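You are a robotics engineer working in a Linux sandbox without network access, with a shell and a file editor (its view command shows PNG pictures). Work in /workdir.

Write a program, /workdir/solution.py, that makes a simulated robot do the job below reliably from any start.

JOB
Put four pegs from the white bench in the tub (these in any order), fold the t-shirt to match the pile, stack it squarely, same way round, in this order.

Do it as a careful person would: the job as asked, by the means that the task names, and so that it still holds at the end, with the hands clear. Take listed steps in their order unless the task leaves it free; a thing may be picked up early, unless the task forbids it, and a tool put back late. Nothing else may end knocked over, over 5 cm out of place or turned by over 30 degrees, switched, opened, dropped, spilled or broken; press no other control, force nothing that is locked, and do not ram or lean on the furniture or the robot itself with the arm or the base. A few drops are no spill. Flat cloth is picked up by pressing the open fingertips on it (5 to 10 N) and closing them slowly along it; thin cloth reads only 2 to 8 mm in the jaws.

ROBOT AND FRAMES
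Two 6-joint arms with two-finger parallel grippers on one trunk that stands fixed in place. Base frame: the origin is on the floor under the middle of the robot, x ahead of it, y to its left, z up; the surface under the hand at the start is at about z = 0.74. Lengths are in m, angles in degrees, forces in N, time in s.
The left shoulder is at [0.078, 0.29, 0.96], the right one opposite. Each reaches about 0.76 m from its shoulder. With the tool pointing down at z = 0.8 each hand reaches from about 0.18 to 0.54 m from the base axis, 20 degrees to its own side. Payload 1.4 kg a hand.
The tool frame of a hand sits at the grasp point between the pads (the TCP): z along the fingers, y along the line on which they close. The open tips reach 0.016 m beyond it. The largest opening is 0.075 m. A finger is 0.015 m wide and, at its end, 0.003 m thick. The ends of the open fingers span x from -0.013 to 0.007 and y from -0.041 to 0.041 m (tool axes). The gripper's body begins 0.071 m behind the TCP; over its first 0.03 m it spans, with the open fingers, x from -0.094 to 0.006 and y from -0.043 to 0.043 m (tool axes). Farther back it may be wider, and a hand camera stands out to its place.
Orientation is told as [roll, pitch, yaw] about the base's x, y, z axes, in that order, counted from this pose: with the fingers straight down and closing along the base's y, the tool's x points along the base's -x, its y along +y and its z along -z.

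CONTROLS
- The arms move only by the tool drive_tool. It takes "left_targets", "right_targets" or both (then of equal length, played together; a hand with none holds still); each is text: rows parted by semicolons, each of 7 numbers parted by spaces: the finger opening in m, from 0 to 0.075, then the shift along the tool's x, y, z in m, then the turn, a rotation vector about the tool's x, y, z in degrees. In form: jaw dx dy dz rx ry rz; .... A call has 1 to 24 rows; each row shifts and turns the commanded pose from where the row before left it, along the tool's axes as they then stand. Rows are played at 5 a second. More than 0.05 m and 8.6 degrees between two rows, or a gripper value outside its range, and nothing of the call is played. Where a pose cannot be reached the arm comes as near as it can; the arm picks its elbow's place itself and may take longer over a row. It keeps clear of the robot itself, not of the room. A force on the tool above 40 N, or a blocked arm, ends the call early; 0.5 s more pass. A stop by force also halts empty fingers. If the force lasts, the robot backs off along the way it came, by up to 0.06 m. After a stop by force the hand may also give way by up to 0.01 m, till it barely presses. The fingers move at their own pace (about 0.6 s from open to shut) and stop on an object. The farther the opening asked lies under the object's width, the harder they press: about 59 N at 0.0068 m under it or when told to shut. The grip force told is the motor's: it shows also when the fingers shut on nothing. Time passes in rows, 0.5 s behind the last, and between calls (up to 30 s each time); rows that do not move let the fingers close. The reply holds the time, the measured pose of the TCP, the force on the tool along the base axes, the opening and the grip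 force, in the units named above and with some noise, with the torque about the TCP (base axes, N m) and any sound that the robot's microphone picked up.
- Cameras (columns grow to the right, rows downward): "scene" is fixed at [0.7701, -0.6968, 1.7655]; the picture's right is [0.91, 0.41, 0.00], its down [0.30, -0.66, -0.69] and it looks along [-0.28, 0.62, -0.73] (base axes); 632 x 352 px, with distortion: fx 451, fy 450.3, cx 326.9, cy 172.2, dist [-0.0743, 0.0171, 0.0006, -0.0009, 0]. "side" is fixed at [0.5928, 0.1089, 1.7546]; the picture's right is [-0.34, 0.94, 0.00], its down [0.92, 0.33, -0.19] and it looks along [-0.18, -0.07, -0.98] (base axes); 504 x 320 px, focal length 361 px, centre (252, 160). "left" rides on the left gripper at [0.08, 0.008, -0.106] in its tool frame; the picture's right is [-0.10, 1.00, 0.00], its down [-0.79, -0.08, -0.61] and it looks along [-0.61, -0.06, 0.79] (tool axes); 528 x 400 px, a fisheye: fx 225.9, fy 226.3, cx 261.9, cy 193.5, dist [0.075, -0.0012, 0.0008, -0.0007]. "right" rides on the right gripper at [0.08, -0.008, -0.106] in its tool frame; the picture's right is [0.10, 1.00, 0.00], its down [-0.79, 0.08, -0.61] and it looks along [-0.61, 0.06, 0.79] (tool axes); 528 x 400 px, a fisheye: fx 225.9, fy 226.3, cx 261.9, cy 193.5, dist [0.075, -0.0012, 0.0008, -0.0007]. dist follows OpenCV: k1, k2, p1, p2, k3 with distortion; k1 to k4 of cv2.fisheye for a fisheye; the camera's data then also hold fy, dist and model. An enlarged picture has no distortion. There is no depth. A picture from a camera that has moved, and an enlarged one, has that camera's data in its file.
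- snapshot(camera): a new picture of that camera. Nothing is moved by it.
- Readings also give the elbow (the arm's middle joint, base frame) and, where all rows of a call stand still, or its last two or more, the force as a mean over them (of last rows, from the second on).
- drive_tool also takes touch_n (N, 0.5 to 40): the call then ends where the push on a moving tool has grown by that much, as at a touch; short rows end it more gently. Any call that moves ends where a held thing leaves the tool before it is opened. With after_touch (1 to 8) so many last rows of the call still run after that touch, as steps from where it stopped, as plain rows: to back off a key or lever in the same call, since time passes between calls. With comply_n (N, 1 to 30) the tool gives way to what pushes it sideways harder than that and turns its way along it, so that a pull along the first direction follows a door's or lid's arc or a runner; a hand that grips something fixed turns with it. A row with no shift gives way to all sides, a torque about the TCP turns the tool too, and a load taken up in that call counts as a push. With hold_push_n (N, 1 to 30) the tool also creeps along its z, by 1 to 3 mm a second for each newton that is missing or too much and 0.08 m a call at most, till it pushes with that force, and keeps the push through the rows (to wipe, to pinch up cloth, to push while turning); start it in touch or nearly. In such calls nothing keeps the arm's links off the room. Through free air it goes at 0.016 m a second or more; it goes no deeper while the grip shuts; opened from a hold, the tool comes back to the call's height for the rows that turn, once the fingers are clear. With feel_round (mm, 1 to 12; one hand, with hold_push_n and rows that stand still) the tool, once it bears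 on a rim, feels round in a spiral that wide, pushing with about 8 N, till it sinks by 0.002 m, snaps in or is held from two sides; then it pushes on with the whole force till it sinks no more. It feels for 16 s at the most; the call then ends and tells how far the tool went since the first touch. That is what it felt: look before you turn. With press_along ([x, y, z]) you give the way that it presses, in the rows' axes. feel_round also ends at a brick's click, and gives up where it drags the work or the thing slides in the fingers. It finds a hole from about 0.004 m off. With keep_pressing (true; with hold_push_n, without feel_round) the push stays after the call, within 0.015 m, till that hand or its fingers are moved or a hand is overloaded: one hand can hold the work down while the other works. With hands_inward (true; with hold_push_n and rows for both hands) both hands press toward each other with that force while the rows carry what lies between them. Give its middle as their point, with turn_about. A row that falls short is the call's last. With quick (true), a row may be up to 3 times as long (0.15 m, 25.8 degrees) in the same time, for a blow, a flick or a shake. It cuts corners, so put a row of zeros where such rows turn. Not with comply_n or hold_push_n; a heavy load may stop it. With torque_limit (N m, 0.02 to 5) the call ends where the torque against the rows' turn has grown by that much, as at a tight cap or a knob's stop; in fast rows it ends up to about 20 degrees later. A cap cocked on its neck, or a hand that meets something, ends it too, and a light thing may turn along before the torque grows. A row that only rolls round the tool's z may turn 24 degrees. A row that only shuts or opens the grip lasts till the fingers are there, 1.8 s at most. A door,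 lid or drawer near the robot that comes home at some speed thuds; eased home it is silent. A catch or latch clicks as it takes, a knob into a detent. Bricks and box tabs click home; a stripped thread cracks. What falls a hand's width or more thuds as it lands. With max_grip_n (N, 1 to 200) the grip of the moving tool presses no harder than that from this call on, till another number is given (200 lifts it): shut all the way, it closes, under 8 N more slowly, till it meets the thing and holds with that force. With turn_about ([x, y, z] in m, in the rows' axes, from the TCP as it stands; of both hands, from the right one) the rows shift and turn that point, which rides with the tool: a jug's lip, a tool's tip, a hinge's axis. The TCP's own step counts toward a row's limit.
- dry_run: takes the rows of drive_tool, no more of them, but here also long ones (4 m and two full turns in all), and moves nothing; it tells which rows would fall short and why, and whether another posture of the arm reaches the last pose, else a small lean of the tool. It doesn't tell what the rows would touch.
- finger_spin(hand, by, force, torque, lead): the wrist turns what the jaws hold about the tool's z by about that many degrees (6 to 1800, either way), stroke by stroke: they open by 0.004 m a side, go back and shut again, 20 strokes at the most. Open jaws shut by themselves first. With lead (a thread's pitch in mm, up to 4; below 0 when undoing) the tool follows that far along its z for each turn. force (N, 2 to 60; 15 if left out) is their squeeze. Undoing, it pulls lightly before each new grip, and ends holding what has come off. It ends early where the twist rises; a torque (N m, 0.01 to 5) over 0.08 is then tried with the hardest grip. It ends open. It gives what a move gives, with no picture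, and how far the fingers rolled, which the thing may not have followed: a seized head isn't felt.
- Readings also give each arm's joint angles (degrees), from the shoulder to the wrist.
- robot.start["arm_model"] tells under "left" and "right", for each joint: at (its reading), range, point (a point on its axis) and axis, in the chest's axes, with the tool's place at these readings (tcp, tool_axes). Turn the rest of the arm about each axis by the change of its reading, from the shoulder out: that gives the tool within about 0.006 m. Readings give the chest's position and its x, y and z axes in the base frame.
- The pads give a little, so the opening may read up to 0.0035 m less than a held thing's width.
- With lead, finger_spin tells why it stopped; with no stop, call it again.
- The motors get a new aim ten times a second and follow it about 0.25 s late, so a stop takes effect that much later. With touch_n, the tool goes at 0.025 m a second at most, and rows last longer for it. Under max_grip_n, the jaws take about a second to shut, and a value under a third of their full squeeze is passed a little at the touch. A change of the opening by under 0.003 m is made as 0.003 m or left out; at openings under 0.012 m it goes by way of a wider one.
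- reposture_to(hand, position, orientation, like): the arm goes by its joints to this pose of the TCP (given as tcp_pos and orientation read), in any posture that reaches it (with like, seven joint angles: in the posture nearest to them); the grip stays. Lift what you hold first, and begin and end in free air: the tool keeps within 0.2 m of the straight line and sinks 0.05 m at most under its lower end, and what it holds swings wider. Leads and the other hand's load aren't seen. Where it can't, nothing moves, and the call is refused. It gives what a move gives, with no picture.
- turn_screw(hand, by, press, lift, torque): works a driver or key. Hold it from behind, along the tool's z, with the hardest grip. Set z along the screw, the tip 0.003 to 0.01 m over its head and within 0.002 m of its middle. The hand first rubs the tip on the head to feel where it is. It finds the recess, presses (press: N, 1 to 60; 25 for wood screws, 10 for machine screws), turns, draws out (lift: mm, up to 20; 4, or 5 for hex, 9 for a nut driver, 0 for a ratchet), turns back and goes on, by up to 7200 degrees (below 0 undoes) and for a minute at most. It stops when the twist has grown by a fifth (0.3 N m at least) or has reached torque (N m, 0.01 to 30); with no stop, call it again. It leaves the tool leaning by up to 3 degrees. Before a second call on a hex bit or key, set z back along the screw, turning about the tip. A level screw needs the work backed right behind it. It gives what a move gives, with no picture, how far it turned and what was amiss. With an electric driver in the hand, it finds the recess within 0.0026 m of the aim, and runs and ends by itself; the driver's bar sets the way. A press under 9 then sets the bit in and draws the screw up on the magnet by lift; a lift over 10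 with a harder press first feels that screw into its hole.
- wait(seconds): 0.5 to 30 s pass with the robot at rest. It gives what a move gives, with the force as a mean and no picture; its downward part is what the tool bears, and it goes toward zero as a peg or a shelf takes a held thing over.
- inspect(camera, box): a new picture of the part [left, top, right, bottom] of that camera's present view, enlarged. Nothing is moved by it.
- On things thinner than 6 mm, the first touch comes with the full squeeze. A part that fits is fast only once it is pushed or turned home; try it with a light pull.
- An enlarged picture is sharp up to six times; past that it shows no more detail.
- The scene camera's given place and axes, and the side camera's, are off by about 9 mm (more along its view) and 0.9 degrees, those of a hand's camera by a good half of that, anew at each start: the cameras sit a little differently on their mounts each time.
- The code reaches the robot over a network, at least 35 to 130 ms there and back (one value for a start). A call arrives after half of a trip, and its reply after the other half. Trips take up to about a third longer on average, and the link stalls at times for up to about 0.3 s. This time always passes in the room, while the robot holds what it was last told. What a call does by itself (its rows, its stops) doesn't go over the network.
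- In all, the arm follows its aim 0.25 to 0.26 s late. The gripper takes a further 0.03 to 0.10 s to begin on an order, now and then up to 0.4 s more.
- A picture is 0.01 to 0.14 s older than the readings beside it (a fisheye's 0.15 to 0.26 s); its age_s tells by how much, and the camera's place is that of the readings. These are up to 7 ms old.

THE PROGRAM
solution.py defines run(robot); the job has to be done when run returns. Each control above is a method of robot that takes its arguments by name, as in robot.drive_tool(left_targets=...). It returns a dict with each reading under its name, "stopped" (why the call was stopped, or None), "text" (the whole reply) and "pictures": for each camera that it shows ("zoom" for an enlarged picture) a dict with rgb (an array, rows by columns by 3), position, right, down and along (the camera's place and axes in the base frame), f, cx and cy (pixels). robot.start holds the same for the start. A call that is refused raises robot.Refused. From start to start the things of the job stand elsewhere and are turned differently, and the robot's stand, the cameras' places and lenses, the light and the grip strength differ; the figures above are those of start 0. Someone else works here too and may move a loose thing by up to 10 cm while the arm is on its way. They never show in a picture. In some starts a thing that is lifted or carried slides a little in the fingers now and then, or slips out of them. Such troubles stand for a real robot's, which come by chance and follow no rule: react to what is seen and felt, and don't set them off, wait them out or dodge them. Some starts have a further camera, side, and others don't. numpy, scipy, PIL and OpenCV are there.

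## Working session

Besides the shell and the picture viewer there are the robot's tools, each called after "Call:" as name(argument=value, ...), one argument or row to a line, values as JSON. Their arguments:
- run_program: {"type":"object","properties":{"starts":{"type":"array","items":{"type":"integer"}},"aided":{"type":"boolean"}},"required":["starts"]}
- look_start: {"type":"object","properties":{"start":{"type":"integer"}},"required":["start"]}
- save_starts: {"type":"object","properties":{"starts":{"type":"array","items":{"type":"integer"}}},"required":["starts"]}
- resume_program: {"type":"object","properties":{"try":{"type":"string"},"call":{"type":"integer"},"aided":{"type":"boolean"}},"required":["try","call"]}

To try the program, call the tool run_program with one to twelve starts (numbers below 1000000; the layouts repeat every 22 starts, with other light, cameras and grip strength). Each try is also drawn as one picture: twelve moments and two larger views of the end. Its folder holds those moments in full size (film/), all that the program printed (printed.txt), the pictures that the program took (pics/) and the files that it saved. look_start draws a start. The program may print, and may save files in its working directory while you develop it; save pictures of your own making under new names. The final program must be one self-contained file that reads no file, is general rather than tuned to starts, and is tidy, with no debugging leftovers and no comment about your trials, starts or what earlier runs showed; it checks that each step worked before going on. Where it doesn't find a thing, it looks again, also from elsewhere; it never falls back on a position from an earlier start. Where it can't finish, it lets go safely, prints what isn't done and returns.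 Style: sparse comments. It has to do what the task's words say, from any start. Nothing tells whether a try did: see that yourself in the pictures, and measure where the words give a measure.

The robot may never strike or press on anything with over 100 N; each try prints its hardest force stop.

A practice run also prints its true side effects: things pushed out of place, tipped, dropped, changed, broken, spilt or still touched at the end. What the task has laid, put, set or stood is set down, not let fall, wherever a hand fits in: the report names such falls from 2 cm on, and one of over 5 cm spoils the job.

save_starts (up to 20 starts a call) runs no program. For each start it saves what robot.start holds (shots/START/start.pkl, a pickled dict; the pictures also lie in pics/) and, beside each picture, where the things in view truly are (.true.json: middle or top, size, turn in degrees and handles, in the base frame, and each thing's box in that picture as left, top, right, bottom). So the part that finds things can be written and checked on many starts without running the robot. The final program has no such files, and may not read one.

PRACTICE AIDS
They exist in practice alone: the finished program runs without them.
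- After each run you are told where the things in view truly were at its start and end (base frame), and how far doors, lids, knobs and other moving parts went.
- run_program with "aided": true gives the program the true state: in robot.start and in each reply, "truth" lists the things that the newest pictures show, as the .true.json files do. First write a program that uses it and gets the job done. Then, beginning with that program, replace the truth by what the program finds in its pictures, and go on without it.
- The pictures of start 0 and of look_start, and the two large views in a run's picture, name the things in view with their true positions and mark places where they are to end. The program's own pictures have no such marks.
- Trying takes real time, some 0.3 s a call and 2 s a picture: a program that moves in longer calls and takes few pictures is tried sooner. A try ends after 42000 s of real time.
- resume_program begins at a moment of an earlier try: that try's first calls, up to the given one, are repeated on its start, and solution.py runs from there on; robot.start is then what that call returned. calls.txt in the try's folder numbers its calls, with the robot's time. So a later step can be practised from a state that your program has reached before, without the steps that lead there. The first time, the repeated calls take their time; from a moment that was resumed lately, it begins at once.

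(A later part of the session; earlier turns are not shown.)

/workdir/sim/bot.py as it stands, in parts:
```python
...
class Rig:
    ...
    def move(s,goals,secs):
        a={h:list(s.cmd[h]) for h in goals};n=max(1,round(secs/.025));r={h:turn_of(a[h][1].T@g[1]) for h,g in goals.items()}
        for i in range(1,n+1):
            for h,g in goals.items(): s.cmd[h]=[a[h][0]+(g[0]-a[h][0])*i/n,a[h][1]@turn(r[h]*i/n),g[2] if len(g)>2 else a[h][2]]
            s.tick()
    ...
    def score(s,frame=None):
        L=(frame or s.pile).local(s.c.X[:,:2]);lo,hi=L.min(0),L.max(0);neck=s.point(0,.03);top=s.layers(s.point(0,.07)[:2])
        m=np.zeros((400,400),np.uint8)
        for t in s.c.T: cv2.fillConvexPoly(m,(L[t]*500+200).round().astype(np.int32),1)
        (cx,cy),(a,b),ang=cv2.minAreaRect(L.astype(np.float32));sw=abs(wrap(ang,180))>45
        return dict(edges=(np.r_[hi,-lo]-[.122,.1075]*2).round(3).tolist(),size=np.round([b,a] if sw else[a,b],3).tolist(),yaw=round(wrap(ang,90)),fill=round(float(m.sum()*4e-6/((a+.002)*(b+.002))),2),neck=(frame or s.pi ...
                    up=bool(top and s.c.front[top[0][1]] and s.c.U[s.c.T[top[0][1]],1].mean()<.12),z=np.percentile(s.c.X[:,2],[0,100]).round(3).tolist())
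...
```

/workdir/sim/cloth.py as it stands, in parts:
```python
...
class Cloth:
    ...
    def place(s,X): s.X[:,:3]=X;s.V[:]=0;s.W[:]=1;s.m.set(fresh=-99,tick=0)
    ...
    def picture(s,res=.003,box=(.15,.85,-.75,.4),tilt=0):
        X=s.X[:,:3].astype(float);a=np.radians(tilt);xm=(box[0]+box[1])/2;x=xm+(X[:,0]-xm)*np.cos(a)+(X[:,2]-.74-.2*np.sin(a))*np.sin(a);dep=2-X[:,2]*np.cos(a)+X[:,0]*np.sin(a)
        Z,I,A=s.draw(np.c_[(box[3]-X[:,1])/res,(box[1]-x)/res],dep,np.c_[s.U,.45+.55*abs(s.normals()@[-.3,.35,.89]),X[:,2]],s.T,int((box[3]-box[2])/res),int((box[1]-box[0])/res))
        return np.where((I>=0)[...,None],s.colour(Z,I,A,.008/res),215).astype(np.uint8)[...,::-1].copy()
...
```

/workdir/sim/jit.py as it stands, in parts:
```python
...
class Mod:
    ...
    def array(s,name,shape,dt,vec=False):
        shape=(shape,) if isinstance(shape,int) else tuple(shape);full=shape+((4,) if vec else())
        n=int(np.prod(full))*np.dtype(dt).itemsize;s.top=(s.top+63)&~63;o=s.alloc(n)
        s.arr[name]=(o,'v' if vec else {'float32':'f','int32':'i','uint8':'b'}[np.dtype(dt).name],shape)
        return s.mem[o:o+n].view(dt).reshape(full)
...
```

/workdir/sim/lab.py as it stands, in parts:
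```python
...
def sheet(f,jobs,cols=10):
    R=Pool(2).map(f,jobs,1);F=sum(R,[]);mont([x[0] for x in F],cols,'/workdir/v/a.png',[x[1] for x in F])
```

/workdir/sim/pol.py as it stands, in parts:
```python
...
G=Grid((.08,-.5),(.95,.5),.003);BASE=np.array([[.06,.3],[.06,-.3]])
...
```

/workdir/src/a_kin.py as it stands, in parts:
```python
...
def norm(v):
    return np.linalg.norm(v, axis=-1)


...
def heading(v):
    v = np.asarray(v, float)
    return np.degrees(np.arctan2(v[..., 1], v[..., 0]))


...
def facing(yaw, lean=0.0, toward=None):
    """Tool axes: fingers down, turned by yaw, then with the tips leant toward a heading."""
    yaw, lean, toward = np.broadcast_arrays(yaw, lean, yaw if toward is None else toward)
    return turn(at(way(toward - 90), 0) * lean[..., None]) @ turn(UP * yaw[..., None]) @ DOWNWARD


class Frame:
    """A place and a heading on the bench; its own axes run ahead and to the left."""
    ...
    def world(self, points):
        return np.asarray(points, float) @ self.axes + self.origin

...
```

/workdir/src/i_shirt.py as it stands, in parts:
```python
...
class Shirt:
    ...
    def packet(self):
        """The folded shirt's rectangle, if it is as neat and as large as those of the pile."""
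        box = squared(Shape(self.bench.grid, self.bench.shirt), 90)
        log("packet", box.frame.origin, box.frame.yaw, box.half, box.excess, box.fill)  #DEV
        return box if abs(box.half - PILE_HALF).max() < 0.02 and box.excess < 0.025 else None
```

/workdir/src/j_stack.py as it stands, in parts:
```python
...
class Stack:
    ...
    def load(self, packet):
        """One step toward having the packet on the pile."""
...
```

```bash
cd /workdir; cat src/d_see.py src/e_bench.py
```

```text
# ---------------------------------------------------------------- seeing

COLOURS = {
    "cloth": lambda r, g, b: (g > 1.3 * r + 0.015) & (b > 1.2 * r) & (g > 0.78 * b),
    "red": lambda r, g, b: (r > 1.55 * g + 0.03) & (r > 1.5 * b) & (g - b < 0.33 * (r - g)),
    "yellow": lambda r, g, b: (b < 0.58 * g - 0.012) & (g > 0.62 * r) & (r > 0.95 * g),
    "ochre": lambda r, g, b: (b < 0.8 * g - 0.012) & (r > 0.92 * g) & (r < 1.3 * g) & (g > 0.35),
    "floor": lambda r, g, b: (r > 1.2 * g + 0.01) & (g > 1.12 * b),
    "white": lambda r, g, b: (g > 0.4) & (r < 1.2 * g) & (g < 1.15 * r) & (g < 1.3 * b) & (b < 1.2 * g),
}
MARK_HEIGHT = {"peg": BENCH + 0.008, "tub": BENCH + 0.028, "print": BENCH + 0.04}

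Mark = namedtuple("Mark", "kind frame ray")
Outline = namedtuple("Outline", "points normals")
Match = namedtuple("Match", "score frame found")


class Grid:
    """A metric raster over a part of the bench."""

    def __init__(self, low, high, step):
        self.low, self.step = np.array(low, float), step
        self.xy = np.dstack(np.meshgrid(*(np.arange(a, b, step) for a, b in zip(low, high)), indexing="ij"))

    def sample(self, image, points):
        cells = np.moveaxis((np.asarray(points) - self.low) / self.step, -1, 0)
        return ndimage.map_coordinates(image.astype(np.float32), cells.reshape(2, -1), order=1).reshape(cells.shape[1:])

    def within(self, frame, half):
        return (abs(frame.local(self.xy)) < half).all(-1)

    def blobs(self, mask, least):
        """The connected parts of a mask that have at least this area, the largest first."""
        _, labels, stats, _ = cv2.connectedComponentsWithStats(mask.astype(np.uint8))
        areas = stats[:, cv2.CC_STAT_AREA] * self.step ** 2
        return [labels == k for k in np.argsort(-areas) if k and areas[k] >= least]

    def outline(self, mask):
        rings = cv2.findContours(mask.astype(np.uint8), cv2.RETR_EXTERNAL, cv2.CHAIN_APPROX_NONE)[0]
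        ring = self.low + max(rings, key=len)[:, 0, ::-1] * self.step
        points, normals = outline_of(ndimage.gaussian_filter1d(ring, 1, axis=0, mode="wrap"))
        return Outline(points + normals * self.step / 2, normals)


def morph(mask, operation, cells):
    disc = cv2.getStructuringElement(cv2.MORPH_ELLIPSE, (2 * cells + 1,) * 2)
    return cv2.morphologyEx(mask.astype(np.uint8), operation, disc) > 0


def filled(mask, convex=False):
    solid = np.zeros(mask.shape, np.uint8)
    for ring in cv2.findContours(mask.astype(np.uint8), cv2.RETR_EXTERNAL, cv2.CHAIN_APPROX_SIMPLE)[0]:
        cv2.fillPoly(solid, [cv2.convexHull(ring) if convex else ring], 1)
    return solid > 0


def box_of(points):
    """The least rectangle round the points: a frame along its length, and its size."""
    centre, size, angle = cv2.minAreaRect(np.float32(points))
    return Frame(centre, angle + 90 * (size[0] < size[1])), np.sort(size)[::-1]


def corners_of(half):
    return np.array([[1, 1], [-1, 1], [-1, -1], [1, -1]]) * half


def outline_of(polygon):
    """Points a centimetre apart along a closed line, anticlockwise, with outward normals."""
    ring = np.vstack([polygon, polygon[:1]])
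    if cv2.contourArea(np.float32(ring), True) < 0:
        ring = ring[::-1]
    along = np.r_[0, np.cumsum(norm(np.diff(ring, axis=0)))]
    marks = np.linspace(0, along[-1], max(int(along[-1] / 0.01), 4), endpoint=False)
    points = np.c_[np.interp(marks, along, ring[:, 0]), np.interp(marks, along, ring[:, 1])]
    return Outline(points, way(heading(np.roll(points, -1, 0) - np.roll(points, 1, 0)) - 90))


def settle(outline, shape, frame):
    """Slides a shape onto those stretches of an outline that nearly agree with it."""
    tree = cKDTree(np.c_[shape.points, 0.02 * shape.normals])
    for reach in (0.03, 0.022, 0.016, 0.014, 0.014):
        points = frame.local(outline.points)
        gap, near = tree.query(np.c_[points, 0.02 * outline.normals @ frame.axes.T])
        normals, weight = shape.normals[near], np.maximum(1 - (gap / reach) ** 2, 0)
        slope = np.c_[normals, points[:, 0] * normals[:, 1] - points[:, 1] * normals[:, 0]] * weight[:, None]
        miss = ((points - shape.points[near]) * normals).sum(1)
        step = np.linalg.solve(slope.T @ slope + np.diag([0.3, 0.3, 0.01]), slope.T @ (miss * weight))
        frame = Frame(frame.world(step[:2]), frame.yaw + np.degrees(step[2]))
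    ring = np.float32(shape.points)
    beyond = sum(cv2.pointPolygonTest(ring, point, True) < -0.018 for point in points.tolist())
    seen = cKDTree(np.c_[points, 0.02 * outline.normals @ frame.axes.T]).query(tree.data)[0] < 0.017
    return Match(0.01 * (np.maximum(1 - (gap / 0.02) ** 2, 0).sum() - 0.5 * beyond), frame, seen)


def matches(outline, shape, count=8):
    """The best ways to lay a shape on an outline, by letting edges of like direction vote."""
    centre, middle = outline.points.mean(0), shape.points.mean(0)
    turns = np.round((heading(outline.normals)[:, None] - heading(shape.normals)) / 4).astype(int)
    turns = (turns[..., None] + np.arange(-2, 3)) % 90
    turned = np.array([Frame((0, 0), 4 * k).world(shape.points - middle) for k in range(90)])
    cells = (outline.points - centre)[:, None, None] - turned[turns, np.arange(len(shape.points))[:, None]]
    cells = np.round(cells / 0.01).astype(int) + 32
    keep = ((cells >= 0) & (cells < 64)).all(-1)
    votes = np.bincount((turns * 4096 + cells[..., 0] * 64 + cells[..., 1])[keep], minlength=90 * 4096)
    votes = cv2.blur(votes.reshape(-1, 64).astype(np.float32), (3, 3)).reshape(90, 64, 64)
    found = []
    for _ in range(count):
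        k, i, j = np.unravel_index(votes.argmax(), votes.shape)
        votes[np.arange(k - 3, k + 4) % 90, max(i - 5, 0):i + 6, max(j - 5, 0):j + 6] = 0
        guess = Frame(centre + 0.01 * np.array([i - 32, j - 32]), 4 * k)
        found.append(settle(outline, shape, Frame(guess.world(-middle), guess.yaw)))
    return sorted(found, key=lambda match: -match.score)


class Sight(View):
    """A picture together with the arms' posture, sorted into colours."""

    def __init__(self, picture, name, body):
        super().__init__(picture, name)
        self.joints, self.jaws = {h: body.joints(h) for h in HANDS}, {h: body.width(h) for h in HANDS}
        pos, axes = body.reading(name) if name in HANDS else (np.zeros(3), np.eye(3))
        self.mount = axes.T @ (self.pos - pos), axes.T @ self.axes
        self.seat = name, name in HANDS and abs(self.joints[name] - PARK).max() < 4
        self.masks = {}
        patch = self.project(at(Grid((0.3, -0.65), (0.8, 0.4), 0.02).xy, BENCH))
        patch = self.rgb[tuple(patch[self.inside(patch)].astype(int).T[::-1])]
        patch = patch if len(patch) > 20 else self.rgb[::8, ::8].reshape(-1, 3)
        white = np.median(patch[patch.min(1) >= np.percentile(patch.min(1), 80)], 0)
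        self.colour = np.moveaxis(self.rgb / np.float32(np.maximum(white, 1)), -1, 0)
        self.masks["clear"] = self.unhidden(body)

    def unhidden(self, body):
        """Where neither an arm nor the trunk is in the way."""
        clear = np.ones(self.rgb.shape[:2], np.float32)
        ring = way(np.arange(0, 360, 30))
        edge = outline_of(corners_of(TRUNK_HALF)).points
        shapes = [np.vstack([at(edge, TRUNK_TOP), at(edge, TRUNK_TOP - 0.04)])]
        for hand in HANDS:
            balls = body.arm[hand].balls(self.joints[hand], self.jaws[hand])
            if hand == self.name:
                pos, axes = body.reading(hand)
                side = np.array([[0.005, 0.022], [0.034, -0.05], [0.022, -0.1], [0, -0.15]]) + [self.jaws[hand] / 2, 0]
                edge = outline_of(np.vstack([side, side[::-1] * [-1, 1]])).points
                shapes.append(pos + 0.006 * axes[:, 0] + edge @ axes[:, 1:].T)
                balls = balls[:9]
            for ball in balls:
                ray = unit(ball[:3] - self.pos)
                across = unit(np.cross(ray, [0.6, 0.8, 0.01]))
                shapes.append(ball[:3] + (ball[3] + 0.015) * ring @ [across, np.cross(ray, across)])
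        for pixels in map(self.project, shapes):
            pixels = pixels[pixels[:, 0] > -9e3]
            if len(pixels) > 2:
                cv2.fillConvexPoly(clear, cv2.convexHull(np.int32(pixels)), 0)
        return clear

    def mask(self, colour):
        if colour not in self.masks:
            if colour == "garment":
                mask = filled(morph(self.mask("cloth"), cv2.MORPH_CLOSE, 1))
            elif colour == "tub":
                mask = filled(morph(self.mask("yellow"), cv2.MORPH_CLOSE, 2), convex=True)
            elif colour == "print":
                mask = self.mask("ochre") * filled(morph(self.mask("cloth"), cv2.MORPH_CLOSE, 2), convex=True)
            elif colour == "peg":
                mask = self.mask("red") > self.mask("tub")
            else:
                mask = COLOURS[colour](*self.colour)
            self.masks[colour] = mask.astype(np.float32)
        return self.masks[colour]

    def map(self, colours, grid, z):
        """These masks as they fall on the grid at height z."""
        pixels = self.project(at(grid.xy, z)).astype(np.float32)
        return [cv2.remap(self.mask(colour), pixels, None, cv2.INTER_LINEAR) for colour in colours]

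    def marks(self, kinds=tuple(MARK_HEIGHT)):
        """The pegs, the tub and the yellow of a shirt's print, where they are wholly in view."""
        found = []
        for kind in kinds:
            mask = morph(self.mask(kind), cv2.MORPH_CLOSE, 2).astype(np.uint8)
            for ring in cv2.findContours(mask, cv2.RETR_EXTERNAL, cv2.CHAIN_APPROX_NONE)[0]:
                ring = ring[:, 0]
                if len(ring) < 14 or not self.inside(ring, 2).all() or not self.mask("clear")[tuple(ring.T[::-1])].all():
                    continue
                hull = self.ground(cv2.convexHull(ring)[:, 0], MARK_HEIGHT[kind])
                box, (length, width) = box_of(hull)
                fits = {"peg": 0.05 < length < 0.115 and 0.007 < width < 0.048,
                        "tub": 0.11 < length < 0.22 and 0.085 < width < 0.19,
                        "print": 0.09 < length < 0.18 and 0.018 < width < 0.06}[kind]
                if fits and 0.1 < box.origin[0] < 0.9 and abs(box.origin[1]) < 0.8 \
                        and self.local_rays(ring)[:, 2].min() > 0.52:
                    mass = cv2.moments(np.float32(hull * 1000))
                    centre = np.array([mass["m10"], mass["m01"]]) / mass["m00"] / 1000
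                    yaw = heading([mass["mu20"] - mass["mu02"], 2 * mass["mu11"]]) / 2
                    found.append(Mark(kind, Frame(centre, yaw), unit(at(centre, MARK_HEIGHT[kind]) - self.pos) @ self.axes))
        return found


def footprint(sights, colour, grid, heights, unseen=0.0):
    """How surely each cell has the colour at all these heights; steep views count the most."""
    total, weights = unseen * 1e-6, 1e-6
    for sight in sights:
        shown, clear = np.min([sight.map((colour, "clear"), grid, z) for z in heights], 0)
        slant = ((grid.xy - sight.pos[:2]) ** 2).sum(-1) / (sight.pos[2] - BENCH) ** 2
        weight = (clear > 0.99) / (0.15 + slant)
        total, weights = total + shown * weight, weights + weight
    return total / weights


class Eyes:
    """Takes pictures, and works out from shared marks where the cameras and the hands truly are."""

    def __init__(self, body):
        self.body = body
        self.cameras = [name for name in ("side", "scene") + HANDS if name in body.now["pictures"]]
        self.errors = {}

    def camera_pose(self, name, joints, mount, error):
        pos, axes = self.body.arm[name].forward(joints) if name in HANDS else (np.zeros(3), np.eye(3))
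        return pos + axes @ (mount[0] + error[3:]), axes @ mount[1] @ turn(error[:3])

    def correct(self, sight):
        error = self.errors.get(sight.seat, np.zeros(6))
        sight.pos, sight.axes = self.camera_pose(sight.name, sight.joints.get(sight.name), sight.mount, error)
        return sight

    def look(self, name):
        reply = self.body.robot.snapshot(camera=name)
        self.body.now = {**self.body.now, **reply}
        keep(name, self.body.now)  #DEV
        return self.correct(Sight(reply["pictures"][name], name, self.body))

    def overview(self):
        return [self.look(name) for name in self.cameras]

    def viewpoints(self, sight, marks, count):
        """Unlike working postures of one arm from which its camera sees many of the marks."""
        hand, arm, dice = sight.name, self.body.arm[sight.name], np.random.default_rng(0)
        pos = dice.uniform([0.25, -0.2, 0.88], [0.65, 0.35, 1.1], (1500, 3)) * [1, SIGN[hand], 1]
        out = arm.bearing(pos)
        axes = facing(out + dice.uniform(-100, 100, 1500), dice.uniform(0, 55, 1500), out + dice.normal(0, 25, 1500))
        joints, room = arm.solve(pos, axes)
        clear = np.minimum(*self.body.gaps({hand: joints}, dict.fromkeys(HANDS, OPEN))[hand]).min(1)
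        joints = joints[(room.min(1) > 8) & (clear > 0.045)]
        pos, axes = self.camera_pose(hand, joints, sight.mount, np.zeros(6))
        lines = (marks - pos[:, None]) @ axes
        x, y, z = np.moveaxis(unit(lines), -1, 0)
        worth = (((z > 0.66) & (y > -0.62) & (y < 0.5 * abs(x) - 0.28)) / np.sqrt(norm(lines))).sum(1) + 0.01
        chosen, novelty = [], np.full(len(joints), 90.0)
        for _ in range(count):
            chosen.append(joints[np.argmax(worth * novelty ** 2)])
            novelty = np.minimum(novelty, norm(joints - chosen[-1]))
        return sorted(chosen, key=lambda q: -q[5])

    def pair_marks(self, sights, reach):
        """Tells which marks in these pictures are the same thing."""
        things, sightings = [], []
        for sight in sights:
            marks = sight.marks()
            shifts = [xy - m.frame.origin for m in marks for kind, xy in things if kind == m.kind]
            shifts = np.array([shift for shift in shifts if norm(shift) < reach] or [np.zeros(2)])
            agreement = np.maximum(0.035 - norm(shifts[:, None] - shifts), 0).sum(1)
            shift = shifts[np.argmax(agreement - 0.1 * norm(shifts))]
            for mark in marks:
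                gaps = [norm(xy - mark.frame.origin - shift) + (kind != mark.kind) for kind, xy in things]
                number = int(np.argmin(gaps + [0.045]))
                if number == len(things):
                    things.append((mark.kind, mark.frame.origin + shift))
                sightings.append((sight, number, mark.ray))
        return things, sightings

    def calibrate(self, sights):
        """Fits the joints' offsets, the cameras' seats and the marks' places to all sightings at once."""
        for reach in (0.1, 0.02):
            things, sightings = self.pair_marks(sights, reach)
            if len(sightings) < len(things) + 6:
                raise Failure("too few things are in view to calibrate on")
            groups = {}
            for sight, number, ray in sightings:
                groups.setdefault(sight.seat, []).append((sight, sight.joints.get(sight.name, 0), number, ray))
            groups = {seat: [np.array(column) for column in zip(*rows)] for seat, rows in groups.items()}
            places = np.array([at(xy, MARK_HEIGHT[kind]) for kind, xy in things])
            spread = np.concatenate([[1.0, 1.4, 1.6, 2.1, 1.4, 2.1] * 2]
                                    + [np.repeat([0.4, 0.003] if name in HANDS else [0.55, 0.007], 3) for name, _ in groups]
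                                    + [[0.05, 0.05, 0.001 if kind == "peg" else 0.004] for kind, _ in things])

            def misfit(x):
                bias, errors, shifts = np.split(x * spread, [12, 12 + 6 * len(groups)])
                self.errors = dict(zip(groups, errors.reshape(-1, 6)))
                for hand, offsets in zip(HANDS, bias.reshape(2, 6)):
                    self.body.arm[hand].bias = offsets
                parts = [x]
                for seat, (seen_in, joints, numbers, rays) in groups.items():
                    pos, axes = self.camera_pose(seat[0], joints, seen_in[0].mount, self.errors[seat])
                    lines = (places + shifts.reshape(-1, 3))[numbers] - pos
                    blur = np.array([0.001 if things[k][0] == "peg" else 0.003 for k in numbers])
                    miss = (unit(lines) - apply(axes, rays)) / np.hypot(0.002, blur / norm(lines))[:, None]
                    parts.append((miss / (1 + (miss ** 2).sum(1, keepdims=True) / 9) ** 0.35).ravel())
                return np.concatenate(parts)

            misfit(optimize.least_squares(misfit, np.zeros(len(spread)), max_nfev=60).x)
            for sight in sights:
                self.correct(sight)
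# ---------------------------------------------------------------- what lies on the bench

PEG_HALF = np.array([0.039, 0.009])
TUB_HALF = np.array([0.065, 0.055])
TUB_RIM = BENCH + 0.05
PILE_HALF = np.array([0.118, 0.105])
PILE_TOP = BENCH + 0.041
PRINT_PLACE = -0.04


def distance_to(points, frame, half):
    return norm(np.maximum(abs(frame.local(points)) - half, 0))


class Bench:
    """Where the pegs, the tub, the pile and the shirt were seen last."""

    def __init__(self, body):
        self.body = body
        self.eyes = Eyes(body)
        self.grid = Grid((0.08, -0.86), (0.9, 0.68), 0.003)
        self.edge = Frame((0.16, 0), 0)
        self.sights, self.pegs = [], []
        self.tub = self.pile = self.pile_goal = self.shirt = None
        self.pile_top, self.pile_fit = PILE_TOP, 0.0

    def survey(self):
        """Parks the arms and looks at the whole bench with every camera."""
        self.body.park()
        self.sights = self.eyes.overview()
        self.find_things()

    def get_bearings(self):
        """The first survey, with a round of closer looks that calibrates the cameras and the arms."""
        self.survey()
        marks = at([thing.origin for thing in self.find_pegs() + [self.tub] if thing] or [(0.5, 0)], BENCH)
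        closer = []
        for sight in self.sights[-2:]:
            for joints in self.eyes.viewpoints(sight, marks, 6):
                Move(self.body).swing({sight.name: joints, OTHER[sight.name]: PARK}).pause(4).play()
                closer.append(self.eyes.look(sight.name))
        self.survey()
        self.eyes.calibrate(self.sights + closer)
        log("bias", [self.body.arm[h].bias for h in HANDS])  #DEV
        self.find_edge()
        self.find_things()

    def look_closer(self, hand, xy, yaw=None, height=0.27):
        """A picture by one hand from above a place, or from as near to it as the arm gets."""
        arm = self.body.arm[hand]
        xy = arm.base + unit(xy - arm.base) * np.clip(norm(xy - arm.base) + 0.03, 0.3, 0.62)
        plan = self.body.plan({hand: [Station(at(xy, BENCH + height), arm.bearing(xy) if yaw is None else yaw, SUPPLE)]})
        if not plan:
            raise Failure("the hand cannot get there to look")
        Move(self.body).begin(plan, 0.02).pause(3).play()
        return self.eyes.look(hand)

    def search(self):
        """Looks over the bench from other places too."""
        self.survey()
        for hand in HANDS:
            for x, y in ((0.3, 0.05), (0.6, 0.1), (0.55, 0.36), (0.32, 0.36)):
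                with contextlib.suppress(Failure):
                    self.sights.append(self.look_closer(hand, np.array([x, y if hand == "left" else -1.5 * y])))
        self.find_things()

    def near(self, y):
        """The x at which the bench begins."""
        return (self.edge.axes[0] @ self.edge.origin - self.edge.axes[0, 1] * np.asarray(y)) / self.edge.axes[0, 0]

    def find_edge(self):
        floor, white = (footprint(self.sights, colour, self.grid, [BENCH]) > 0.5 for colour in ("floor", "white"))
        points = self.grid.xy[1:-4][floor[:-5] & ~floor[1:-4] & morph(white, cv2.MORPH_OPEN, 5)[5:]]
        points = points[(points[:, 1] > -0.65) & (points[:, 1] < 0.4) & (points[:, 0] < 0.6)]
        best = 50
        for yaw in np.arange(-60, 60.1, 1):
            depth = np.sort(points @ way(yaw))
            support = np.searchsorted(depth, depth + 0.01) - np.arange(len(depth))
            if len(depth) and support.max() > best:
                best, self.edge = support.max(), Frame(way(yaw) * (depth[support.argmax()] + 0.007), yaw)
        log("edge", self.edge.origin, self.edge.yaw, best)  #DEV

    def find_things(self):
        grid, room = self.grid, self.body.room
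        self.find_pile()
        self.shirt = self.find_shirt(self.sights)
        self.tub = self.tub and self.find_tub(Grid(self.tub.origin - 0.12, self.tub.origin + 0.12, 0.003)) or self.find_tub(grid)
        for name in ("tub", "pile", "shirt"):
            room.boxes.pop(name, None)
        if self.tub:
            room.boxes["tub"] = self.tub, TUB_HALF, BENCH, TUB_RIM
            room.wall = max(room.wall, self.tub.origin[1] + 0.075)
        if self.pile:
            room.boxes["pile"] = self.pile, PILE_HALF, BENCH, self.pile_top
        log("seen", [(n, f.origin, round(f.yaw)) for n, f in [("tub", self.tub), ("pile", self.pile)] if f], self.pile_fit)  #DEV

    def find_shirt(self, sights):
        cloth = morph(footprint(sights, "garment", self.grid, [BENCH + 0.009]) > 0.55, cv2.MORPH_OPEN, 1)
        loose = cloth & ~self.grid.within(self.pile, PILE_HALF + 0.025) if self.pile else cloth
        return next(map(filled, self.grid.blobs(loose, 0.008)), None)

    def find_pegs(self):
        grid = self.grid
        red = morph(footprint(self.sights, "peg", grid, [BENCH + 0.009]) > 0.4, cv2.MORPH_CLOSE, 1)
        red &= self.edge.local(grid.xy)[..., 0] > -0.03
        if self.tub:
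            red &= ~grid.within(self.tub, TUB_HALF - 0.004)
        self.pegs = [self.peg_in(blob) for blob in grid.blobs(red, 0.0005)]
        self.body.room.wall = max([self.body.room.wall] + [peg.origin[1] + 0.075 for peg in self.pegs])
        log("pegs", [(f.origin, round(f.yaw)) for f in self.pegs])  #DEV
        return self.pegs

    def peg_in(self, blob):
        box, (length, width) = box_of(self.grid.xy[blob])
        if length < 0.1 and width < 0.033:
            return box
        return matches(self.grid.outline(blob), outline_of(corners_of(PEG_HALF)), 3)[0].frame

    def find_tub(self, grid):
        yellow = footprint(self.sights, "tub", grid, [TUB_RIM - 0.025, TUB_RIM]) > 0.55
        for blob in grid.blobs(morph(yellow & (self.edge.local(grid.xy)[..., 0] > -0.03), cv2.MORPH_CLOSE, 3), 0.005):
            box, size = box_of(grid.xy[blob])
            if abs(size - 2 * TUB_HALF).max() < 0.025 and blob.sum() == blob[1:-1, 1:-1].sum():
                return box
        return None

    def fit_pile(self, guess):
        """Moves the pattern of a folded shirt (cloth, print, bare bench around) to where the pictures suit it best."""
        grid = Grid(guess.origin - 0.25, guess.origin + 0.25, 0.005)
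        cloth = 2 * footprint(self.sights, "cloth", grid, [self.pile_top - 0.012], 0.5) - 1
        points = Grid((-0.15, -0.135), (0.151, 0.136), 0.015).xy.reshape(-1, 2)
        beyond, printed = (abs(points) - PILE_HALF).max(1), (abs(points - [PRINT_PLACE, 0]) < [0.058, 0.07]).all(1)
        pattern = np.where(printed, -0.5, np.clip(-beyond / 0.008, -1, 1))
        nudges, frame = np.array(list(itertools.product((0, -1, 1), repeat=3))), guess
        for size in (0.02, 0.014, 0.01, 0.007, 0.004, 0.002):
            frames = [Frame(frame.origin + size * nudge[:2], frame.yaw + 400 * size * nudge[2]) for nudge in nudges]
            blurred = cv2.GaussianBlur(cloth, (0, 0), 1 + 100 * size)
            frame = frames[np.argmax(grid.sample(blurred, [f.world(points) for f in frames]) @ pattern)]
        return grid.sample(cloth, frame.world(points)) @ pattern / abs(pattern).sum(), frame

    def find_pile(self):
        """Follows the pile from where it was, or finds it by its print; its frame points from the fold to the collar."""
        fits = [self.fit_pile(guess) for guess in (self.pile, self.pile_goal) if guess]
        self.pile_goal = None
        if all(fit < 0.7 for fit, _ in fits):
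            prints = []
            for mark in (mark for sight in self.sights for mark in sight.marks(["print"])):
                if all(norm(mark.frame.origin - other.origin) > 0.05 for other in prints):
                    prints.append(mark.frame)
            guesses = [Frame(f.origin - PRINT_PLACE * way(f.yaw + side), f.yaw + side) for f in prints for side in (90, -90)]
            fits += [self.fit_pile(guess) for guess in guesses
                     if not self.pile or abs(wrap(guess.yaw - self.pile.yaw)) < 60]
        self.pile_fit, frame = max(fits, key=lambda fit: fit[0], default=(0, None))
        if self.pile_fit > 0.5:
            self.pile = frame

    def is_free(self, points):
        """Whether fingertips can come down on the bench at all of these places."""
        gaps = [distance_to(points, thing, half) - 0.03 for thing, half in ((self.tub, TUB_HALF), (self.pile, PILE_HALF)) if thing]
        return np.min([self.edge.local(points)[:, 0], *gaps]) > 0

    def free_spot(self, wish, radius, pegs, weights=(1, 1)):
        """The clear place within the left arm's easy reach that is nearest to the wish."""
        spots = Grid((0.3, -0.05), (0.56, 0.381), 0.01).xy.reshape(-1, 2)
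        gaps = [self.edge.local(spots)[:, 0]] + [distance_to(spots, peg, PEG_HALF) for peg in pegs]
        if self.shirt is not None:
            gaps.append(cKDTree(self.grid.xy[self.shirt][::7]).query(spots)[0])
        if "tub" in self.body.room.boxes:
            gaps.append(distance_to(spots, self.tub, TUB_HALF))
        return spots[np.argmin(norm((spots - wish) * weights) + 50 * np.maximum(radius - np.min(gaps, 0), 0))]

    def tub_has_moved(self, hand):
        """Whether the hand's camera shows bare bench where the tub was seen."""
        grid = Grid(self.tub.origin - 0.1, self.tub.origin + 0.1, 0.004)
        white, clear, tub = self.eyes.look(hand).map(("white", "clear", "tub"), grid, TUB_RIM - 0.015)
        log("tub moved?", (white * clear * (1 - tub))[grid.within(self.tub, TUB_HALF - 0.008)].mean())  #DEV
        return (white * clear * (1 - tub))[grid.within(self.tub, TUB_HALF - 0.008)].mean() > 0.12
```

```bash
cd /workdir; cat src/g_shape.py sim/world.py sim/go.py; ls tmp/pk*; grep -h "seen" runs/01[467]_start*/log.txt /dev/null -m 8 -H | grep "'pile'" | sed -E "s/runs\/([0-9]+)_start([0-9]+).*'pile', array\(\[(.*)\]\), (-?[0-9]+).*/\2 \3 \4/" | tac | sort -n -u -k1,1
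```

```text
# ---------------------------------------------------------------- the shirt's shape

# Places on the flat shirt: toward the hem and to the side, from its middle.
SLEEVE = np.array([-0.114, 0.269])
HEM = np.array([0.23, 0.177])
SIDE = np.array([HEM, (-0.033, 0.175), (-0.022, 0.211), SLEEVE, (-0.189, 0.151), (-0.23, 0.055), (-0.21, 0.015)])
FOLDED_SIDE = np.array([(HEM[0], PILE_HALF[1]), (-0.208, PILE_HALF[1]), *SIDE[-2:]])
MIRROR = np.array([1, -1])
FLAT = outline_of(np.vstack([SIDE, SIDE[::-1] * MIRROR]))
ONE_SIDE_IN = outline_of(np.vstack([FOLDED_SIDE, SIDE[::-1] * MIRROR]))
INSET = 0.024
CREASE = PILE_HALF[1] + 0.013
CREASE_ENDS = np.array([0.23, -0.203])

Pinch = namedtuple("Pinch", "point outward")
Box = namedtuple("Box", "frame half excess fill")


class Shape:
    """The cloth as seen from above."""

    def __init__(self, grid, mask):
        self.cells, self.area = grid.xy[mask], mask.sum() * grid.step ** 2
        self.outline = grid.outline(mask)
        self.points = self.outline.points
        bend = ndimage.gaussian_filter1d(self.bend(3), 0.7, mode="wrap")
        self.corners = np.flatnonzero((bend == ndimage.maximum_filter1d(bend, 7, mode="wrap")) & (bend > 24))

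    def bend(self, reach):
        """How sharply the outline turns at each point, over so many centimetres either way."""
        points = self.points
        return wrap(heading(np.roll(points, -reach, 0) - points) - heading(points - np.roll(points, reach, 0)))

    def pinch(self, corner):
        outward = heading(corner - self.cells[norm(self.cells - corner) < 0.06].mean(0))
        return Pinch(corner - INSET * way(outward), outward)

    def end_grips(self, box):
        """Two places just inside the rear end of the cloth's rectangle, in that rectangle's frame."""
        along, across = box.frame.local(self.cells).T
        sides = np.percentile(across[abs(along + box.half[0] - 0.04) < 0.015], [98, 2]) + [-0.022, 0.022]
        return np.array([[along[abs(across - side) < 0.006].min() + V.get("inset", 0.024), side] for side in sides])

    def corner_near(self, place):
        corners = self.points[self.corners]
        return corners[np.argmin(norm(corners - place))]

    def edges(self):
        """Pairs of corners, each with how promising it is: far apart, sharp, and with the cloth to one side."""
        bend = self.bend(5)
        for i, j in itertools.combinations(self.corners, 2):
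            pair = self.points[[i, j]]
            split = (Frame(pair[0], heading(pair[1] - pair[0])).local(self.cells[::9])[:, 1] > 0).mean()
            crossing = min(split, 1 - split) * np.clip((self.area - 0.04) / 0.03, 0, 1)
            yield min(norm(pair[0] - pair[1]), 0.38) + np.minimum(bend[[i, j]], 95).sum() / 500 - 0.6 * crossing, pair

    def sides(self):
        """The shirt's frame and the side of it, wherever a side seam seems to run from a hem corner to a sleeve."""
        bend, count = self.bend(7), len(self.points)
        for i, side in itertools.product(self.corners, (-1, 1)):
            onward = (i + side * np.arange(34)) % count
            seam = self.points[onward[2:17]]
            frame = Frame(seam.mean(0), heading(seam[:7].mean(0) - seam[-7:].mean(0)))
            if abs(frame.local(seam)[:, 1]).max() > 0.014 or abs(bend[i] - 88) > 36:
                continue
            frame = Frame(frame.world([frame.local(self.points[i])[0] - HEM[0], -side * HEM[1]]), frame.yaw)
            along, across = (frame.local(self.cells) * [1, side]).T
            beyond = across > HEM[1] + 0.025
            sleeve, stray = ((beyond & part).mean() * self.area for part in (along < 0.06, along >= 0.06))
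            sleeved = 0.0012 < sleeve < 0.018 and stray < 0.001 and bend[onward[16:]].min() < -25
            yield frame, side, sleeved

    def crease(self, frame, side, offsets):
        """Where a line, so far to this side at the hem and at the shoulder, meets the two."""
        match = settle(self.outline, FLAT, frame)
        frame = match.frame if match.found[FLAT.points[:, 1] * side > 0.04].mean() > 0.7 else frame
        hem, shoulder = frame.world(np.c_[CREASE_ENDS, side * offsets])
        line = Frame((hem + shoulder) / 2, heading(hem - shoulder))
        along, across = line.local(self.cells).T
        along = np.r_[along[abs(across) < 0.005], 0]
        return line.world([[along.max(), 0], [along.min(), 0]])

    def hems(self):
        """The pairs of corners that could be the ends of the hem, each with how unlike one it is."""
        bend, count = self.bend(8), len(self.points)
        for i, j in itertools.permutations(self.corners, 2):
            edge = self.points[(i + np.arange((j - i) % count + 1)) % count]
            length, bow = abs(Frame(edge[0], heading(edge[-1] - edge[0])).local(edge)).max(0)
            flaws = np.r_[(length - 0.34) / 0.1, bow / 0.035, (bend[[i, j]] - 88) / 32]
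            if abs(flaws).max() < 1 and length < 0.39:
                yield norm(flaws), self.points[[i, j]]


def squared(shape, yaw):
    """The rectangle that the cloth's four sides mostly keep to, headed about this way."""
    best = None
    for trial in yaw + np.arange(-40, 40.1, 1):
        local = Frame((0, 0), trial).local(shape.points)
        sides = np.round((heading(shape.outline.normals) - trial) / 90).astype(int) % 4
        depth = (local * way(90 * sides)).sum(1)
        lines = np.array([np.median(np.r_[depth[sides == k], (local @ way(90 * k)).max()]) for k in range(4)])
        misfit = np.minimum(abs(depth - lines[sides]), 0.02).mean()
        if best is None or misfit < best[0]:
            best = misfit, Frame(Frame((0, 0), trial).world((lines[:2] - lines[2:]) / 2), trial), (lines[:2] + lines[2:]) / 2
    _, frame, half = best
    inside = (abs(frame.local(shape.cells)) < half).all(1).mean()
    return Box(frame, half, (abs(frame.local(shape.points)) - half).max(), shape.area * inside / (4 * half.prod()))
# stand-in worlds for the 22 layouts
from bot import *
def truth(s):
    T={}
    for f in glob.glob(f'/workdir/shots/{s}/pics/*.true.json'):
        for t in json.load(open(f))['things']: t.pop('box',None);T[json.dumps(t)]=t
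    return list(T.values())
NEAR={0:.27,1:.23,2:.2,4:.25,5:.14,6:.26,7:.16,8:.25,9:.22,10:.27,11:.14,12:.29,13:.12,14:.2,15:.27,16:.22,17:.26,18:.14,19:.21,20:.2,21:.16,3:.2}
PILE={16:(.416,-.532),11:(.468,-.615),14:(.479,-.642),17:(.461,-.575),18:(.396,-.473),12:(.55,-.46),0:(.6,-.6)}
def world(sid,seed=0,pegs=True,flat=None,**kw):
    T=truth(sid);rng=np.random.default_rng(seed+sid);L=sid%22
    b=Bot(sid,near=NEAR[L],pile=(PILE.get(L,(.48,-.56)),rng.uniform(-18,18)),seed=seed,left=.65 if L in(21,6,1,12,16) else .47,**kw)
    b.tub=[Frame(t['top'],t['yaw']) for t in T if t['name']=='peg tub'][0]
    if pegs: b.pegs=[Frame(t['centre'],t['yaw']) for t in T if t['name']=='peg']
    else: b.tub=Frame((.48,.39),0)
    b.setboxes();c=[t['centre'] for t in T if t['name']=='teal t-shirt'][0]
    H=np.load('/workdir/sim/heaps.npy');X=H[rng.integers(len(H))].astype(float);X[:,:2]=Frame(c,rng.uniform(0,360)).world(X[:,:2]-X[:,:2].mean(0));b.c.place(X);b.awake=.2
    if flat: b.c.flat(flat[:2],*flat[2:])
    return b
def heap(seed):
    r=Rig(near=.1,pile=((.5,-2),0),seed=seed);g=r.rng;r.c.flat((.55,0),g.uniform(0,360),g.choice([-1,1]));h='left';r.depth=2
    for k in range(12):
        p=r.c.X[g.integers(r.c.N),:2].astype(float);G=lambda p,z,j:{h:(at(p,z),DOWNWARD,j)}
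        r.move(G(p,.9,.04),.3);r.move({},.5);r.move(G(p,.752,.04),.3);r.move({},.4);r.move(G(p,.755,0),.7);r.move(G((.55,0),1.35,0),1.2);r.move({},.8)
        r.move({h:(at((.55,0),.84),facing(g.uniform(-170,170)),0)},1.2);r.move({},.3);r.move({h:(*r.cmd[h][:2],.04)},.3);r.move(G((.55,0),1.1,.04),.8)
        if k and np.ptp(r.c.X[:,:2],axis=0).max()<.25+.01*k: break
    return r.c.X[:,:3].copy()
if __name__=='__main__':
    from multiprocessing import Pool
    H=Pool(2).map(heap,range(24));np.save('/workdir/sim/heaps.npy',H);print([(np.ptp(X,axis=0)*100).round().astype(int).tolist() for X in H])
# usage: go.py sid[:seed] ... [key=value]; runs solution.py on the stand-in, logs in tmp/w/<sid>_<seed>/
import shutil,time,traceback
from world import *
KW={a.split('=')[0]:eval(a.split('=',1)[1]) for a in sys.argv[1:] if '=' in a};SRC=open('/workdir/solution.py').read()
def one(a):
    sid,seed=(list(map(int,a.split(':')))+[0])[:2];d=f'/workdir/tmp/w/{sid}_{seed}';shutil.rmtree(d,ignore_errors=True);os.makedirs(d);os.chdir(d)
    kw=dict(KW);VV=kw.pop('V',[{}]);VV=dict(VV[seed%len(VV)]);kw.update(VV.pop('kw',{}));b=world(sid,seed,**kw);b.V=VV;b.depth=VV.get('depth');G={'BOT':b};exec(compile(SRC,'/workdir/solution.py','exec'),G);t0=Frame(b.tub.origin,b.tub.yaw);p0=b.pile.origin.copy();t=time.time()
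    try: G['run'](b)
    except Exception: return a+' '+traceback.format_exc()[-700:]
    F=[l.split('FAIL')[1].strip()[:40] for l in open('log.txt') if 'FAIL' in l]
    return f"{a} t={b.t:.0f}/{time.time()-t:.0f} pegs {sum((abs(b.tub.local(f.origin))<.05).all() for f in b.pegs)} tub {norm(b.tub.origin-t0.origin):.3f} {wrap(b.tub.yaw-t0.yaw):.0f} pile {norm(b.pile.origin-p0):.3f} {b.issues[:3]} {len(F)} {sorted(set(F))}"
if __name__=='__main__':
    from multiprocessing import Pool
    cv2.setNumThreads(0)
    for o in Pool(2).imap(one,[a for a in sys.argv[1:] if '=' not in a]): print(o,flush=True)
tmp/pk14.npy
tmp/pk17.npy
tmp/pk20.npy
tmp/pk24.npy
tmp/pk_1_.npy
0  0.455, -0.583 -15
1  0.462, -0.505 12
2  0.529, -0.456 19
4  0.522, -0.519 1
5  0.411, -0.608 16
6  0.44 , -0.451 14
7  0.366, -0.568 -8
8  0.369, -0.625 -29
9  0.491, -0.598 14
10  0.477, -0.557 31
11  0.471, -0.604 0
12  0.506, -0.422 -23
14  0.475, -0.634 -17
15  0.578, -0.493 -14
16  0.391, -0.53  11
17  0.433, -0.575 11
19  0.471, -0.514 7
20  0.493, -0.474 19
21  0.463, -0.418 20
```

```bash
cd /workdir/sim; export OPENBLAS_NUM_THREADS=1; sed -n 1,75p cloth.py | cut -c1-260; grep -n "def " cloth.py; cat lab.py; ls -la ../tmp/gen
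```

```text
import numpy as np, cv2
from scipy.spatial import Delaunay
from scipy.sparse.csgraph import dijkstra
from scipy.sparse import coo_matrix
from jit import Mod
SRC='''
def vt():
    p=P[i0];a=P[i1];ab=P[i2]-a;ac=P[i3]-a;ap=p-a
    d1=dot(ab,ap);d2=dot(ac,ap);bb=dot(ab,ab);bc=dot(ab,ac);cc=dot(ac,ac)
    den=1.0/max(bb*cc-bc*bc,1e-14);s=(cc*d1-bc*d2)*den;t=(bb*d2-bc*d1)*den
    if s<0.0 or t<0.0 or s+t>1.0:
        s1=min(max(d1/bb,0.0),1.0);t2=min(max(d2/cc,0.0),1.0);ee_=bb+cc-bc-bc;g=d2-d1-bc+bb;t3=min(max(g/ee_,0.0),1.0)
        f1=s1*(s1*bb-d1-d1);f2=t2*(t2*cc-d2-d2);f3=bb-d1-d1+t3*(t3*ee_-g-g)
        if f1<=f2 and f1<=f3: s=s1;t=0.0
        elif f2<=f3: s=0.0;t=t2
        else: s=1.0-t3;t=t3
    d=ap-ab*s-ac*t;w0=1.0;w1=s+t-1.0;w2=-s;w3=-t;inner=1
def ee():
    a=P[i0];ab=P[i1]-a;p=P[i2];ac=P[i3]-p;ap=a-p
    bb=dot(ab,ab);cc=dot(ac,ac);bc=dot(ab,ac);d1=dot(ab,ap);d2=dot(ac,ap)
    s=min(max((bc*d2-d1*cc)/max(bb*cc-bc*bc,1e-13),0.0),1.0);t=min(max((bc*s+d2)/cc,0.0),1.0);s=min(max((bc*t-d1)/bb,0.0),1.0)
    d=ap+ab*s-ac*t;w0=1.0-s;w1=s;w2=t-1.0;w3=-t;inner=0
    if min(min(s,t),1.0-max(s,t))>0.04: inner=1
def add():
    if dot(d,d)<REACH2 and nc<MAXC:
        C[nc,0]=i0;C[nc,1]=i1;C[nc,2]=i2;C[nc,3]=i3;NEXT[nc]=0;nc+=1
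def broad():
    nc=0
    for i in range(N):
        k=0;q=P[i];B0[i]=q
        for j in range(N):
            r=P[j]-q
            if not anyless(NEARV,abs(r)):
                if dot(r,r)<NEAR2 and k<400: NB[i,k]=j;k+=1
        NN[i]=k
    for i in range(NT):
        LO[i]=min(P[T[i,0]],min(P[T[i,1]],P[T[i,2]]))-REACH;HI[i]=max(P[T[i,0]],max(P[T[i,1]],P[T[i,2]]))+REACH
    for i0 in range(N):
        q=P[i0]
        for k in range(NN[i0]):
            j=NB[i0,k]
            for m in range(TS[j],TS[j+1]):
                if anyless(q,LO[m])|anyless(HI[m],q): continue
                i1=T[m,0];i2=T[m,1];i3=T[m,2]
                if i0!=i1 and i0!=i2 and i0!=i3: vt();add()
    nvt=nc
    for i in range(NE):
        LO[i]=min(P[E[i,0]],P[E[i,1]]);HI[i]=max(P[E[i,0]],P[E[i,1]])+REACH
    for i in range(NE):
        i0=E[i,0];i1=E[i,1];lo=LO[i];hi=HI[i]
        for k in range(NN[i0]):
            j=NB[i0,k]
            if j<=i0 or j==i1: continue
            for m in range(ES[j],ES[j+1]):
                if anyless(hi,LO[m])|anyless(HI[m],lo): continue
                i2=j;i3=E[m,1]
                if i3!=i1: ee();add()
def narrow():
    na=0
    for c in range(nc):
        if NEXT[c]>tick: continue
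        i0=C[c,0];i1=C[c,1];i2=C[c,2];i3=C[c,3]
        if c<nvt: vt()
        else: ee()
        l=sqrt(dot(d,d))+1e-9;r=V[i0]*w0+V[i1]*w1+V[i2]*w2+V[i3]*w3;sp=sqrt(dot(r,r))*h
        if l>TH+0.0007+sp*2.0:
            NEXT[c]=tick+int((l-TH)/(sp+0.00025));continue
        if inner==0:
            NEXT[c]=tick+min(int(0.002/(sp+0.0002)),8);continue
        w=w0*w0*W[i0]+w1*w1*W[i1]+w2*w2*W[i2]+w3*w3*W[i3]
        if w<0.25: continue
        A[na]=c;AN[na]=d/l;AW[na]=w0*EX+w1*EY+w2*EZ+w3*EW;AI[na]=1.0/w;AT[na]=min(l+0.0002,TH);na+=1
def contacts():
    for k in range(na):
        c=A[k];i0=C[c,0];i1=C[c,1];i2=C[c,2];i3=C[c,3];w=AW[k];w0=w.x;w1=w.y;w2=w.z;w3=w.w;n=AN[k]
7:def vt():
18:def ee():
24:def add():
27:def broad():
58:def narrow():
73:def contacts():
81:def push():
83:def world():
103:def edges():
107:def pins():
111:def step():
130:def raster():
142:def mesh(sp=.025):
156:    def __init__(s,c=.015,mu=.7,soft=.01,sp=.025,drag=1.5,damp=5.,alpha=.2):
187:    def boxes(s,L):
191:    def place(s,X): s.X[:,:3]=X;s.V[:]=0;s.W[:]=1;s.m.set(fresh=-99,tick=0)
192:    def flat(s,xy,yaw,up=1,z=.746):
195:    def normals(s):
198:    def run(s,n):
200:    def draw(s,pix,depth,attr,T,w,h):
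203:    def picture(s,res=.003,box=(.15,.85,-.75,.4),tilt=0):
207:    def colour(s,Z,I,A,blur):
212:def fish(im,cx,cy,k=1.):
from pol import *
from multiprocessing import Pool
cv2.setNumThreads(0)
def fly(r,course,speed,axes=None):
    for k,pair in enumerate(course):
        A=[r.cmd[h][1] for h in HANDS] if axes is None else axes[k]
        now=np.array([tip_of(r.cmd[h]) for h in HANDS]);r.move({h:(pair[i]-A[i][:,2]*TIP,A[i]) for i,h in enumerate(HANDS)},max(norm(pair-now).max()/speed,.1))
def take(r,pts,out,jaw=.042):
    pinch(r,{h:(pts[i]+.004*way(out[i]),wrap(out[i]-90-swivel(pts),180)+swivel(pts)) for i,h in enumerate(HANDS)},.008) if 0 else None
    tw=wrap(np.array(out)-90-swivel(pts),180);g=lambda z,j:{h:(at(pts[i]+j/2*way(out[i]),z),facing(tw[i]+swivel(pts)),j) for i,h in enumerate(HANDS)}
    r.move(g(.85,jaw),.3);r.move({},.5);r.move(g(.75,jaw),.3);r.move({},.5);r.move(g(.755,0),.8);return tw
def hang(r,pts,tw,heights,span,lane=.03,x=.42):
    go(r,at(pts,.84),.4,tw);go(r,abreast((pts.mean(0)+[x,lane])/2,1.04,span,swivel(pts)/2),.6,tw);go(r,abreast([x,lane],heights,span),.6,tw);r.move({},.8)
def pic(r,res=.004,tilt=0): return r.c.picture(res,(.17,.85,-.36,.38),tilt)
def sheet(f,jobs,cols=10):
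    R=Pool(2).map(f,jobs,1);F=sum(R,[]);mont([x[0] for x in F],cols,'/workdir/v/a.png',[x[1] for x in F])
total 13680
drwxr-xr-x 2 agent agent    4096 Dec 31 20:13 .
drwxr-xr-x 4 agent agent    4096 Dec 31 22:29 ..
-rw-r--r-- 1 agent agent 7006340 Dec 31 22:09 1.pkl
-rw-r--r-- 1 agent agent 6981224 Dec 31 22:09 2.pkl
```

```bash
cd /workdir/sim; export OPENBLAS_NUM_THREADS=1; cat > tw.py <<'E'
# corner tow lab: tw.py "[dict(pile=(x,y,yaw),...)]" cols
from lab import *
from scipy import optimize
HALF=np.array([.118,.105]);BASE=np.array([.06,-.3])
def towing(packet,pile,grip,end,L=.2,n=12,gate=1.):
    first,last,gateway=packet.world(grip),pile.world(end),pile.world(HALF-.02)
    def roll(x):
        track,yaws=[first],[packet.yaw]
        for slip in x[1:]:
            spin=np.degrees(x[0]*np.sin(slip)/L)
            track.append(track[-1]+x[0]*way(yaws[-1]+spin/2+heading(grip)+np.degrees(slip)));yaws.append(yaws[-1]+spin)
        return np.array(track),np.array(yaws)
    def mis(x):
        t,y=roll(x);f=np.linspace(t[:-1],t[1:],8).reshape(-1,2)
        return np.r_[(t[-1]-last)*1000,(y[-1]-pile.yaw),x[1:]*(1+2*x[1:]**2),np.diff(x[1:]),200*np.maximum(norm(t-BASE)-.665,0),gate*30*norm(f-gateway).min()]
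    x=optimize.least_squares(mis,np.r_[1.25*norm(last-first)/n,np.full(n,-.35)],x_scale=np.r_[.02,np.ones(n)]).x
    return *roll(x),np.degrees(x[1:])
def one(a):
    k,V=a;P=V.get('pile',(.47,-.55,0));r=Rig(near=.2,pile=(P[:2],P[2]),**V.get('kw',{}));X=np.load('/workdir/tmp/pk_1_.npy').astype(float)
    X[:,0]+=.44-(X[:,0].max()+X[:,0].min())/2;r.c.place(X);r.move({},.5);X=r.c.X[:,:3].astype(float);lo,hi=X.min(0),X.max(0)
    pk=Frame((lo+hi)/2,90);half=((hi-lo)/2)[1::-1];ins=V.get('ins',.03);grip=ins-half;end=V.get('end',.025)-HALF
    t,y,slip=towing(pk,r.pile,grip,end,V.get('L',.2),gate=V.get('gate',1));F=[];h='right'
    def snap(l=''):
        box=(.2,.82,-.78,.3);res=.0035;im=r.c.picture(res,box);px=lambda p:np.int32(([box[1],box[3]]-p)[:,::-1]/res)
        cv2.polylines(im,[px(r.pile.world(np.array([[1,1],[1,-1],[-1,-1],[-1,1]])*[.122,.1075]))],True,(0,0,255));cv2.polylines(im,[px(t)],False,(255,0,0));F.append((im,l))
    r.snap=snap;out=90+V.get('out',heading(grip));jaw=V.get('jaw',.048);tw=V.get('tw',1)
    A=lambda yaw:facing(out+90+(yaw-90)*tw);G=lambda p,z,j,yaw=90:{h:(at(p,z+TIP),A(yaw),j)}
    r.move(G(t[0]+jaw/2*way(out),.85,jaw),.3);r.move({},.5);r.move(G(t[0]+jaw/2*way(out),.735,jaw),.3);r.move({},.5);r.move(G(t[0],.74,0),.8)
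    r.every=V.get('film');up=V.get('up',(.03,.04,.02))
    for i in range(1,len(t)):
        d=norm(t[i]-r.pile.world(HALF))*np.sign(i-np.argmin(norm(t-r.pile.world(HALF))));z=np.interp(d,[-.2,-.05,.06,.2],[.74+up[0],.781+up[1],.781+up[1],.781+up[2]])
        r.move(G(t[i],z,0,y[i]),norm(t[i]-t[i-1])/V.get('speed',.2))
    r.move({},.3);r.move(G(t[-1],z,.028,y[-1]),.5);r.every=None;r.move(G(t[-1]+V.get('wipe',0)*way(y[-1]+heading(grip)),z+.1,.028,y[-1]),.5);r.move({},.8);snap(str(k))
    print(k,V,half.round(3),slip.round(),'\n   ',r.score(),flush=True);return F
if __name__=='__main__': sheet(one,list(enumerate(eval(sys.argv[1]))),int(sys.argv[2]))
E
time python3 tw.py "[dict(film=.55),dict(film=.55,pile=(.506,-.422,-23))]" 5
```

```text
1 {'film': 0.55, 'pile': (0.506, -0.422, -23)} [0.12 0.11] [ 27.   6. -23. -25. -23. -21. -28. -38. -44. -50. -54. -56.] 
    {'edges': [0.077, -0.076, -0.023, 0.118], 'size': [0.205, 0.294], 'yaw': -45, 'fill': 0.76, 'neck': [0.049, -0.175], 'up': True, 'z': [0.741, 0.835]}
0 {'film': 0.55} [0.12 0.11] [ 11.  -1. -14. -21. -25. -28. -30. -30. -25. -26. -31. -34.] 
    {'edges': [0.034, -0.015, 0.003, 0.069], 'size': [0.222, 0.269], 'yaw': -26, 'fill': 0.81, 'neck': [0.059, -0.097], 'up': True, 'z': [0.741, 0.829]}
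real	0m12.583s
user	0m21.765s
sys	0m0.342s
```

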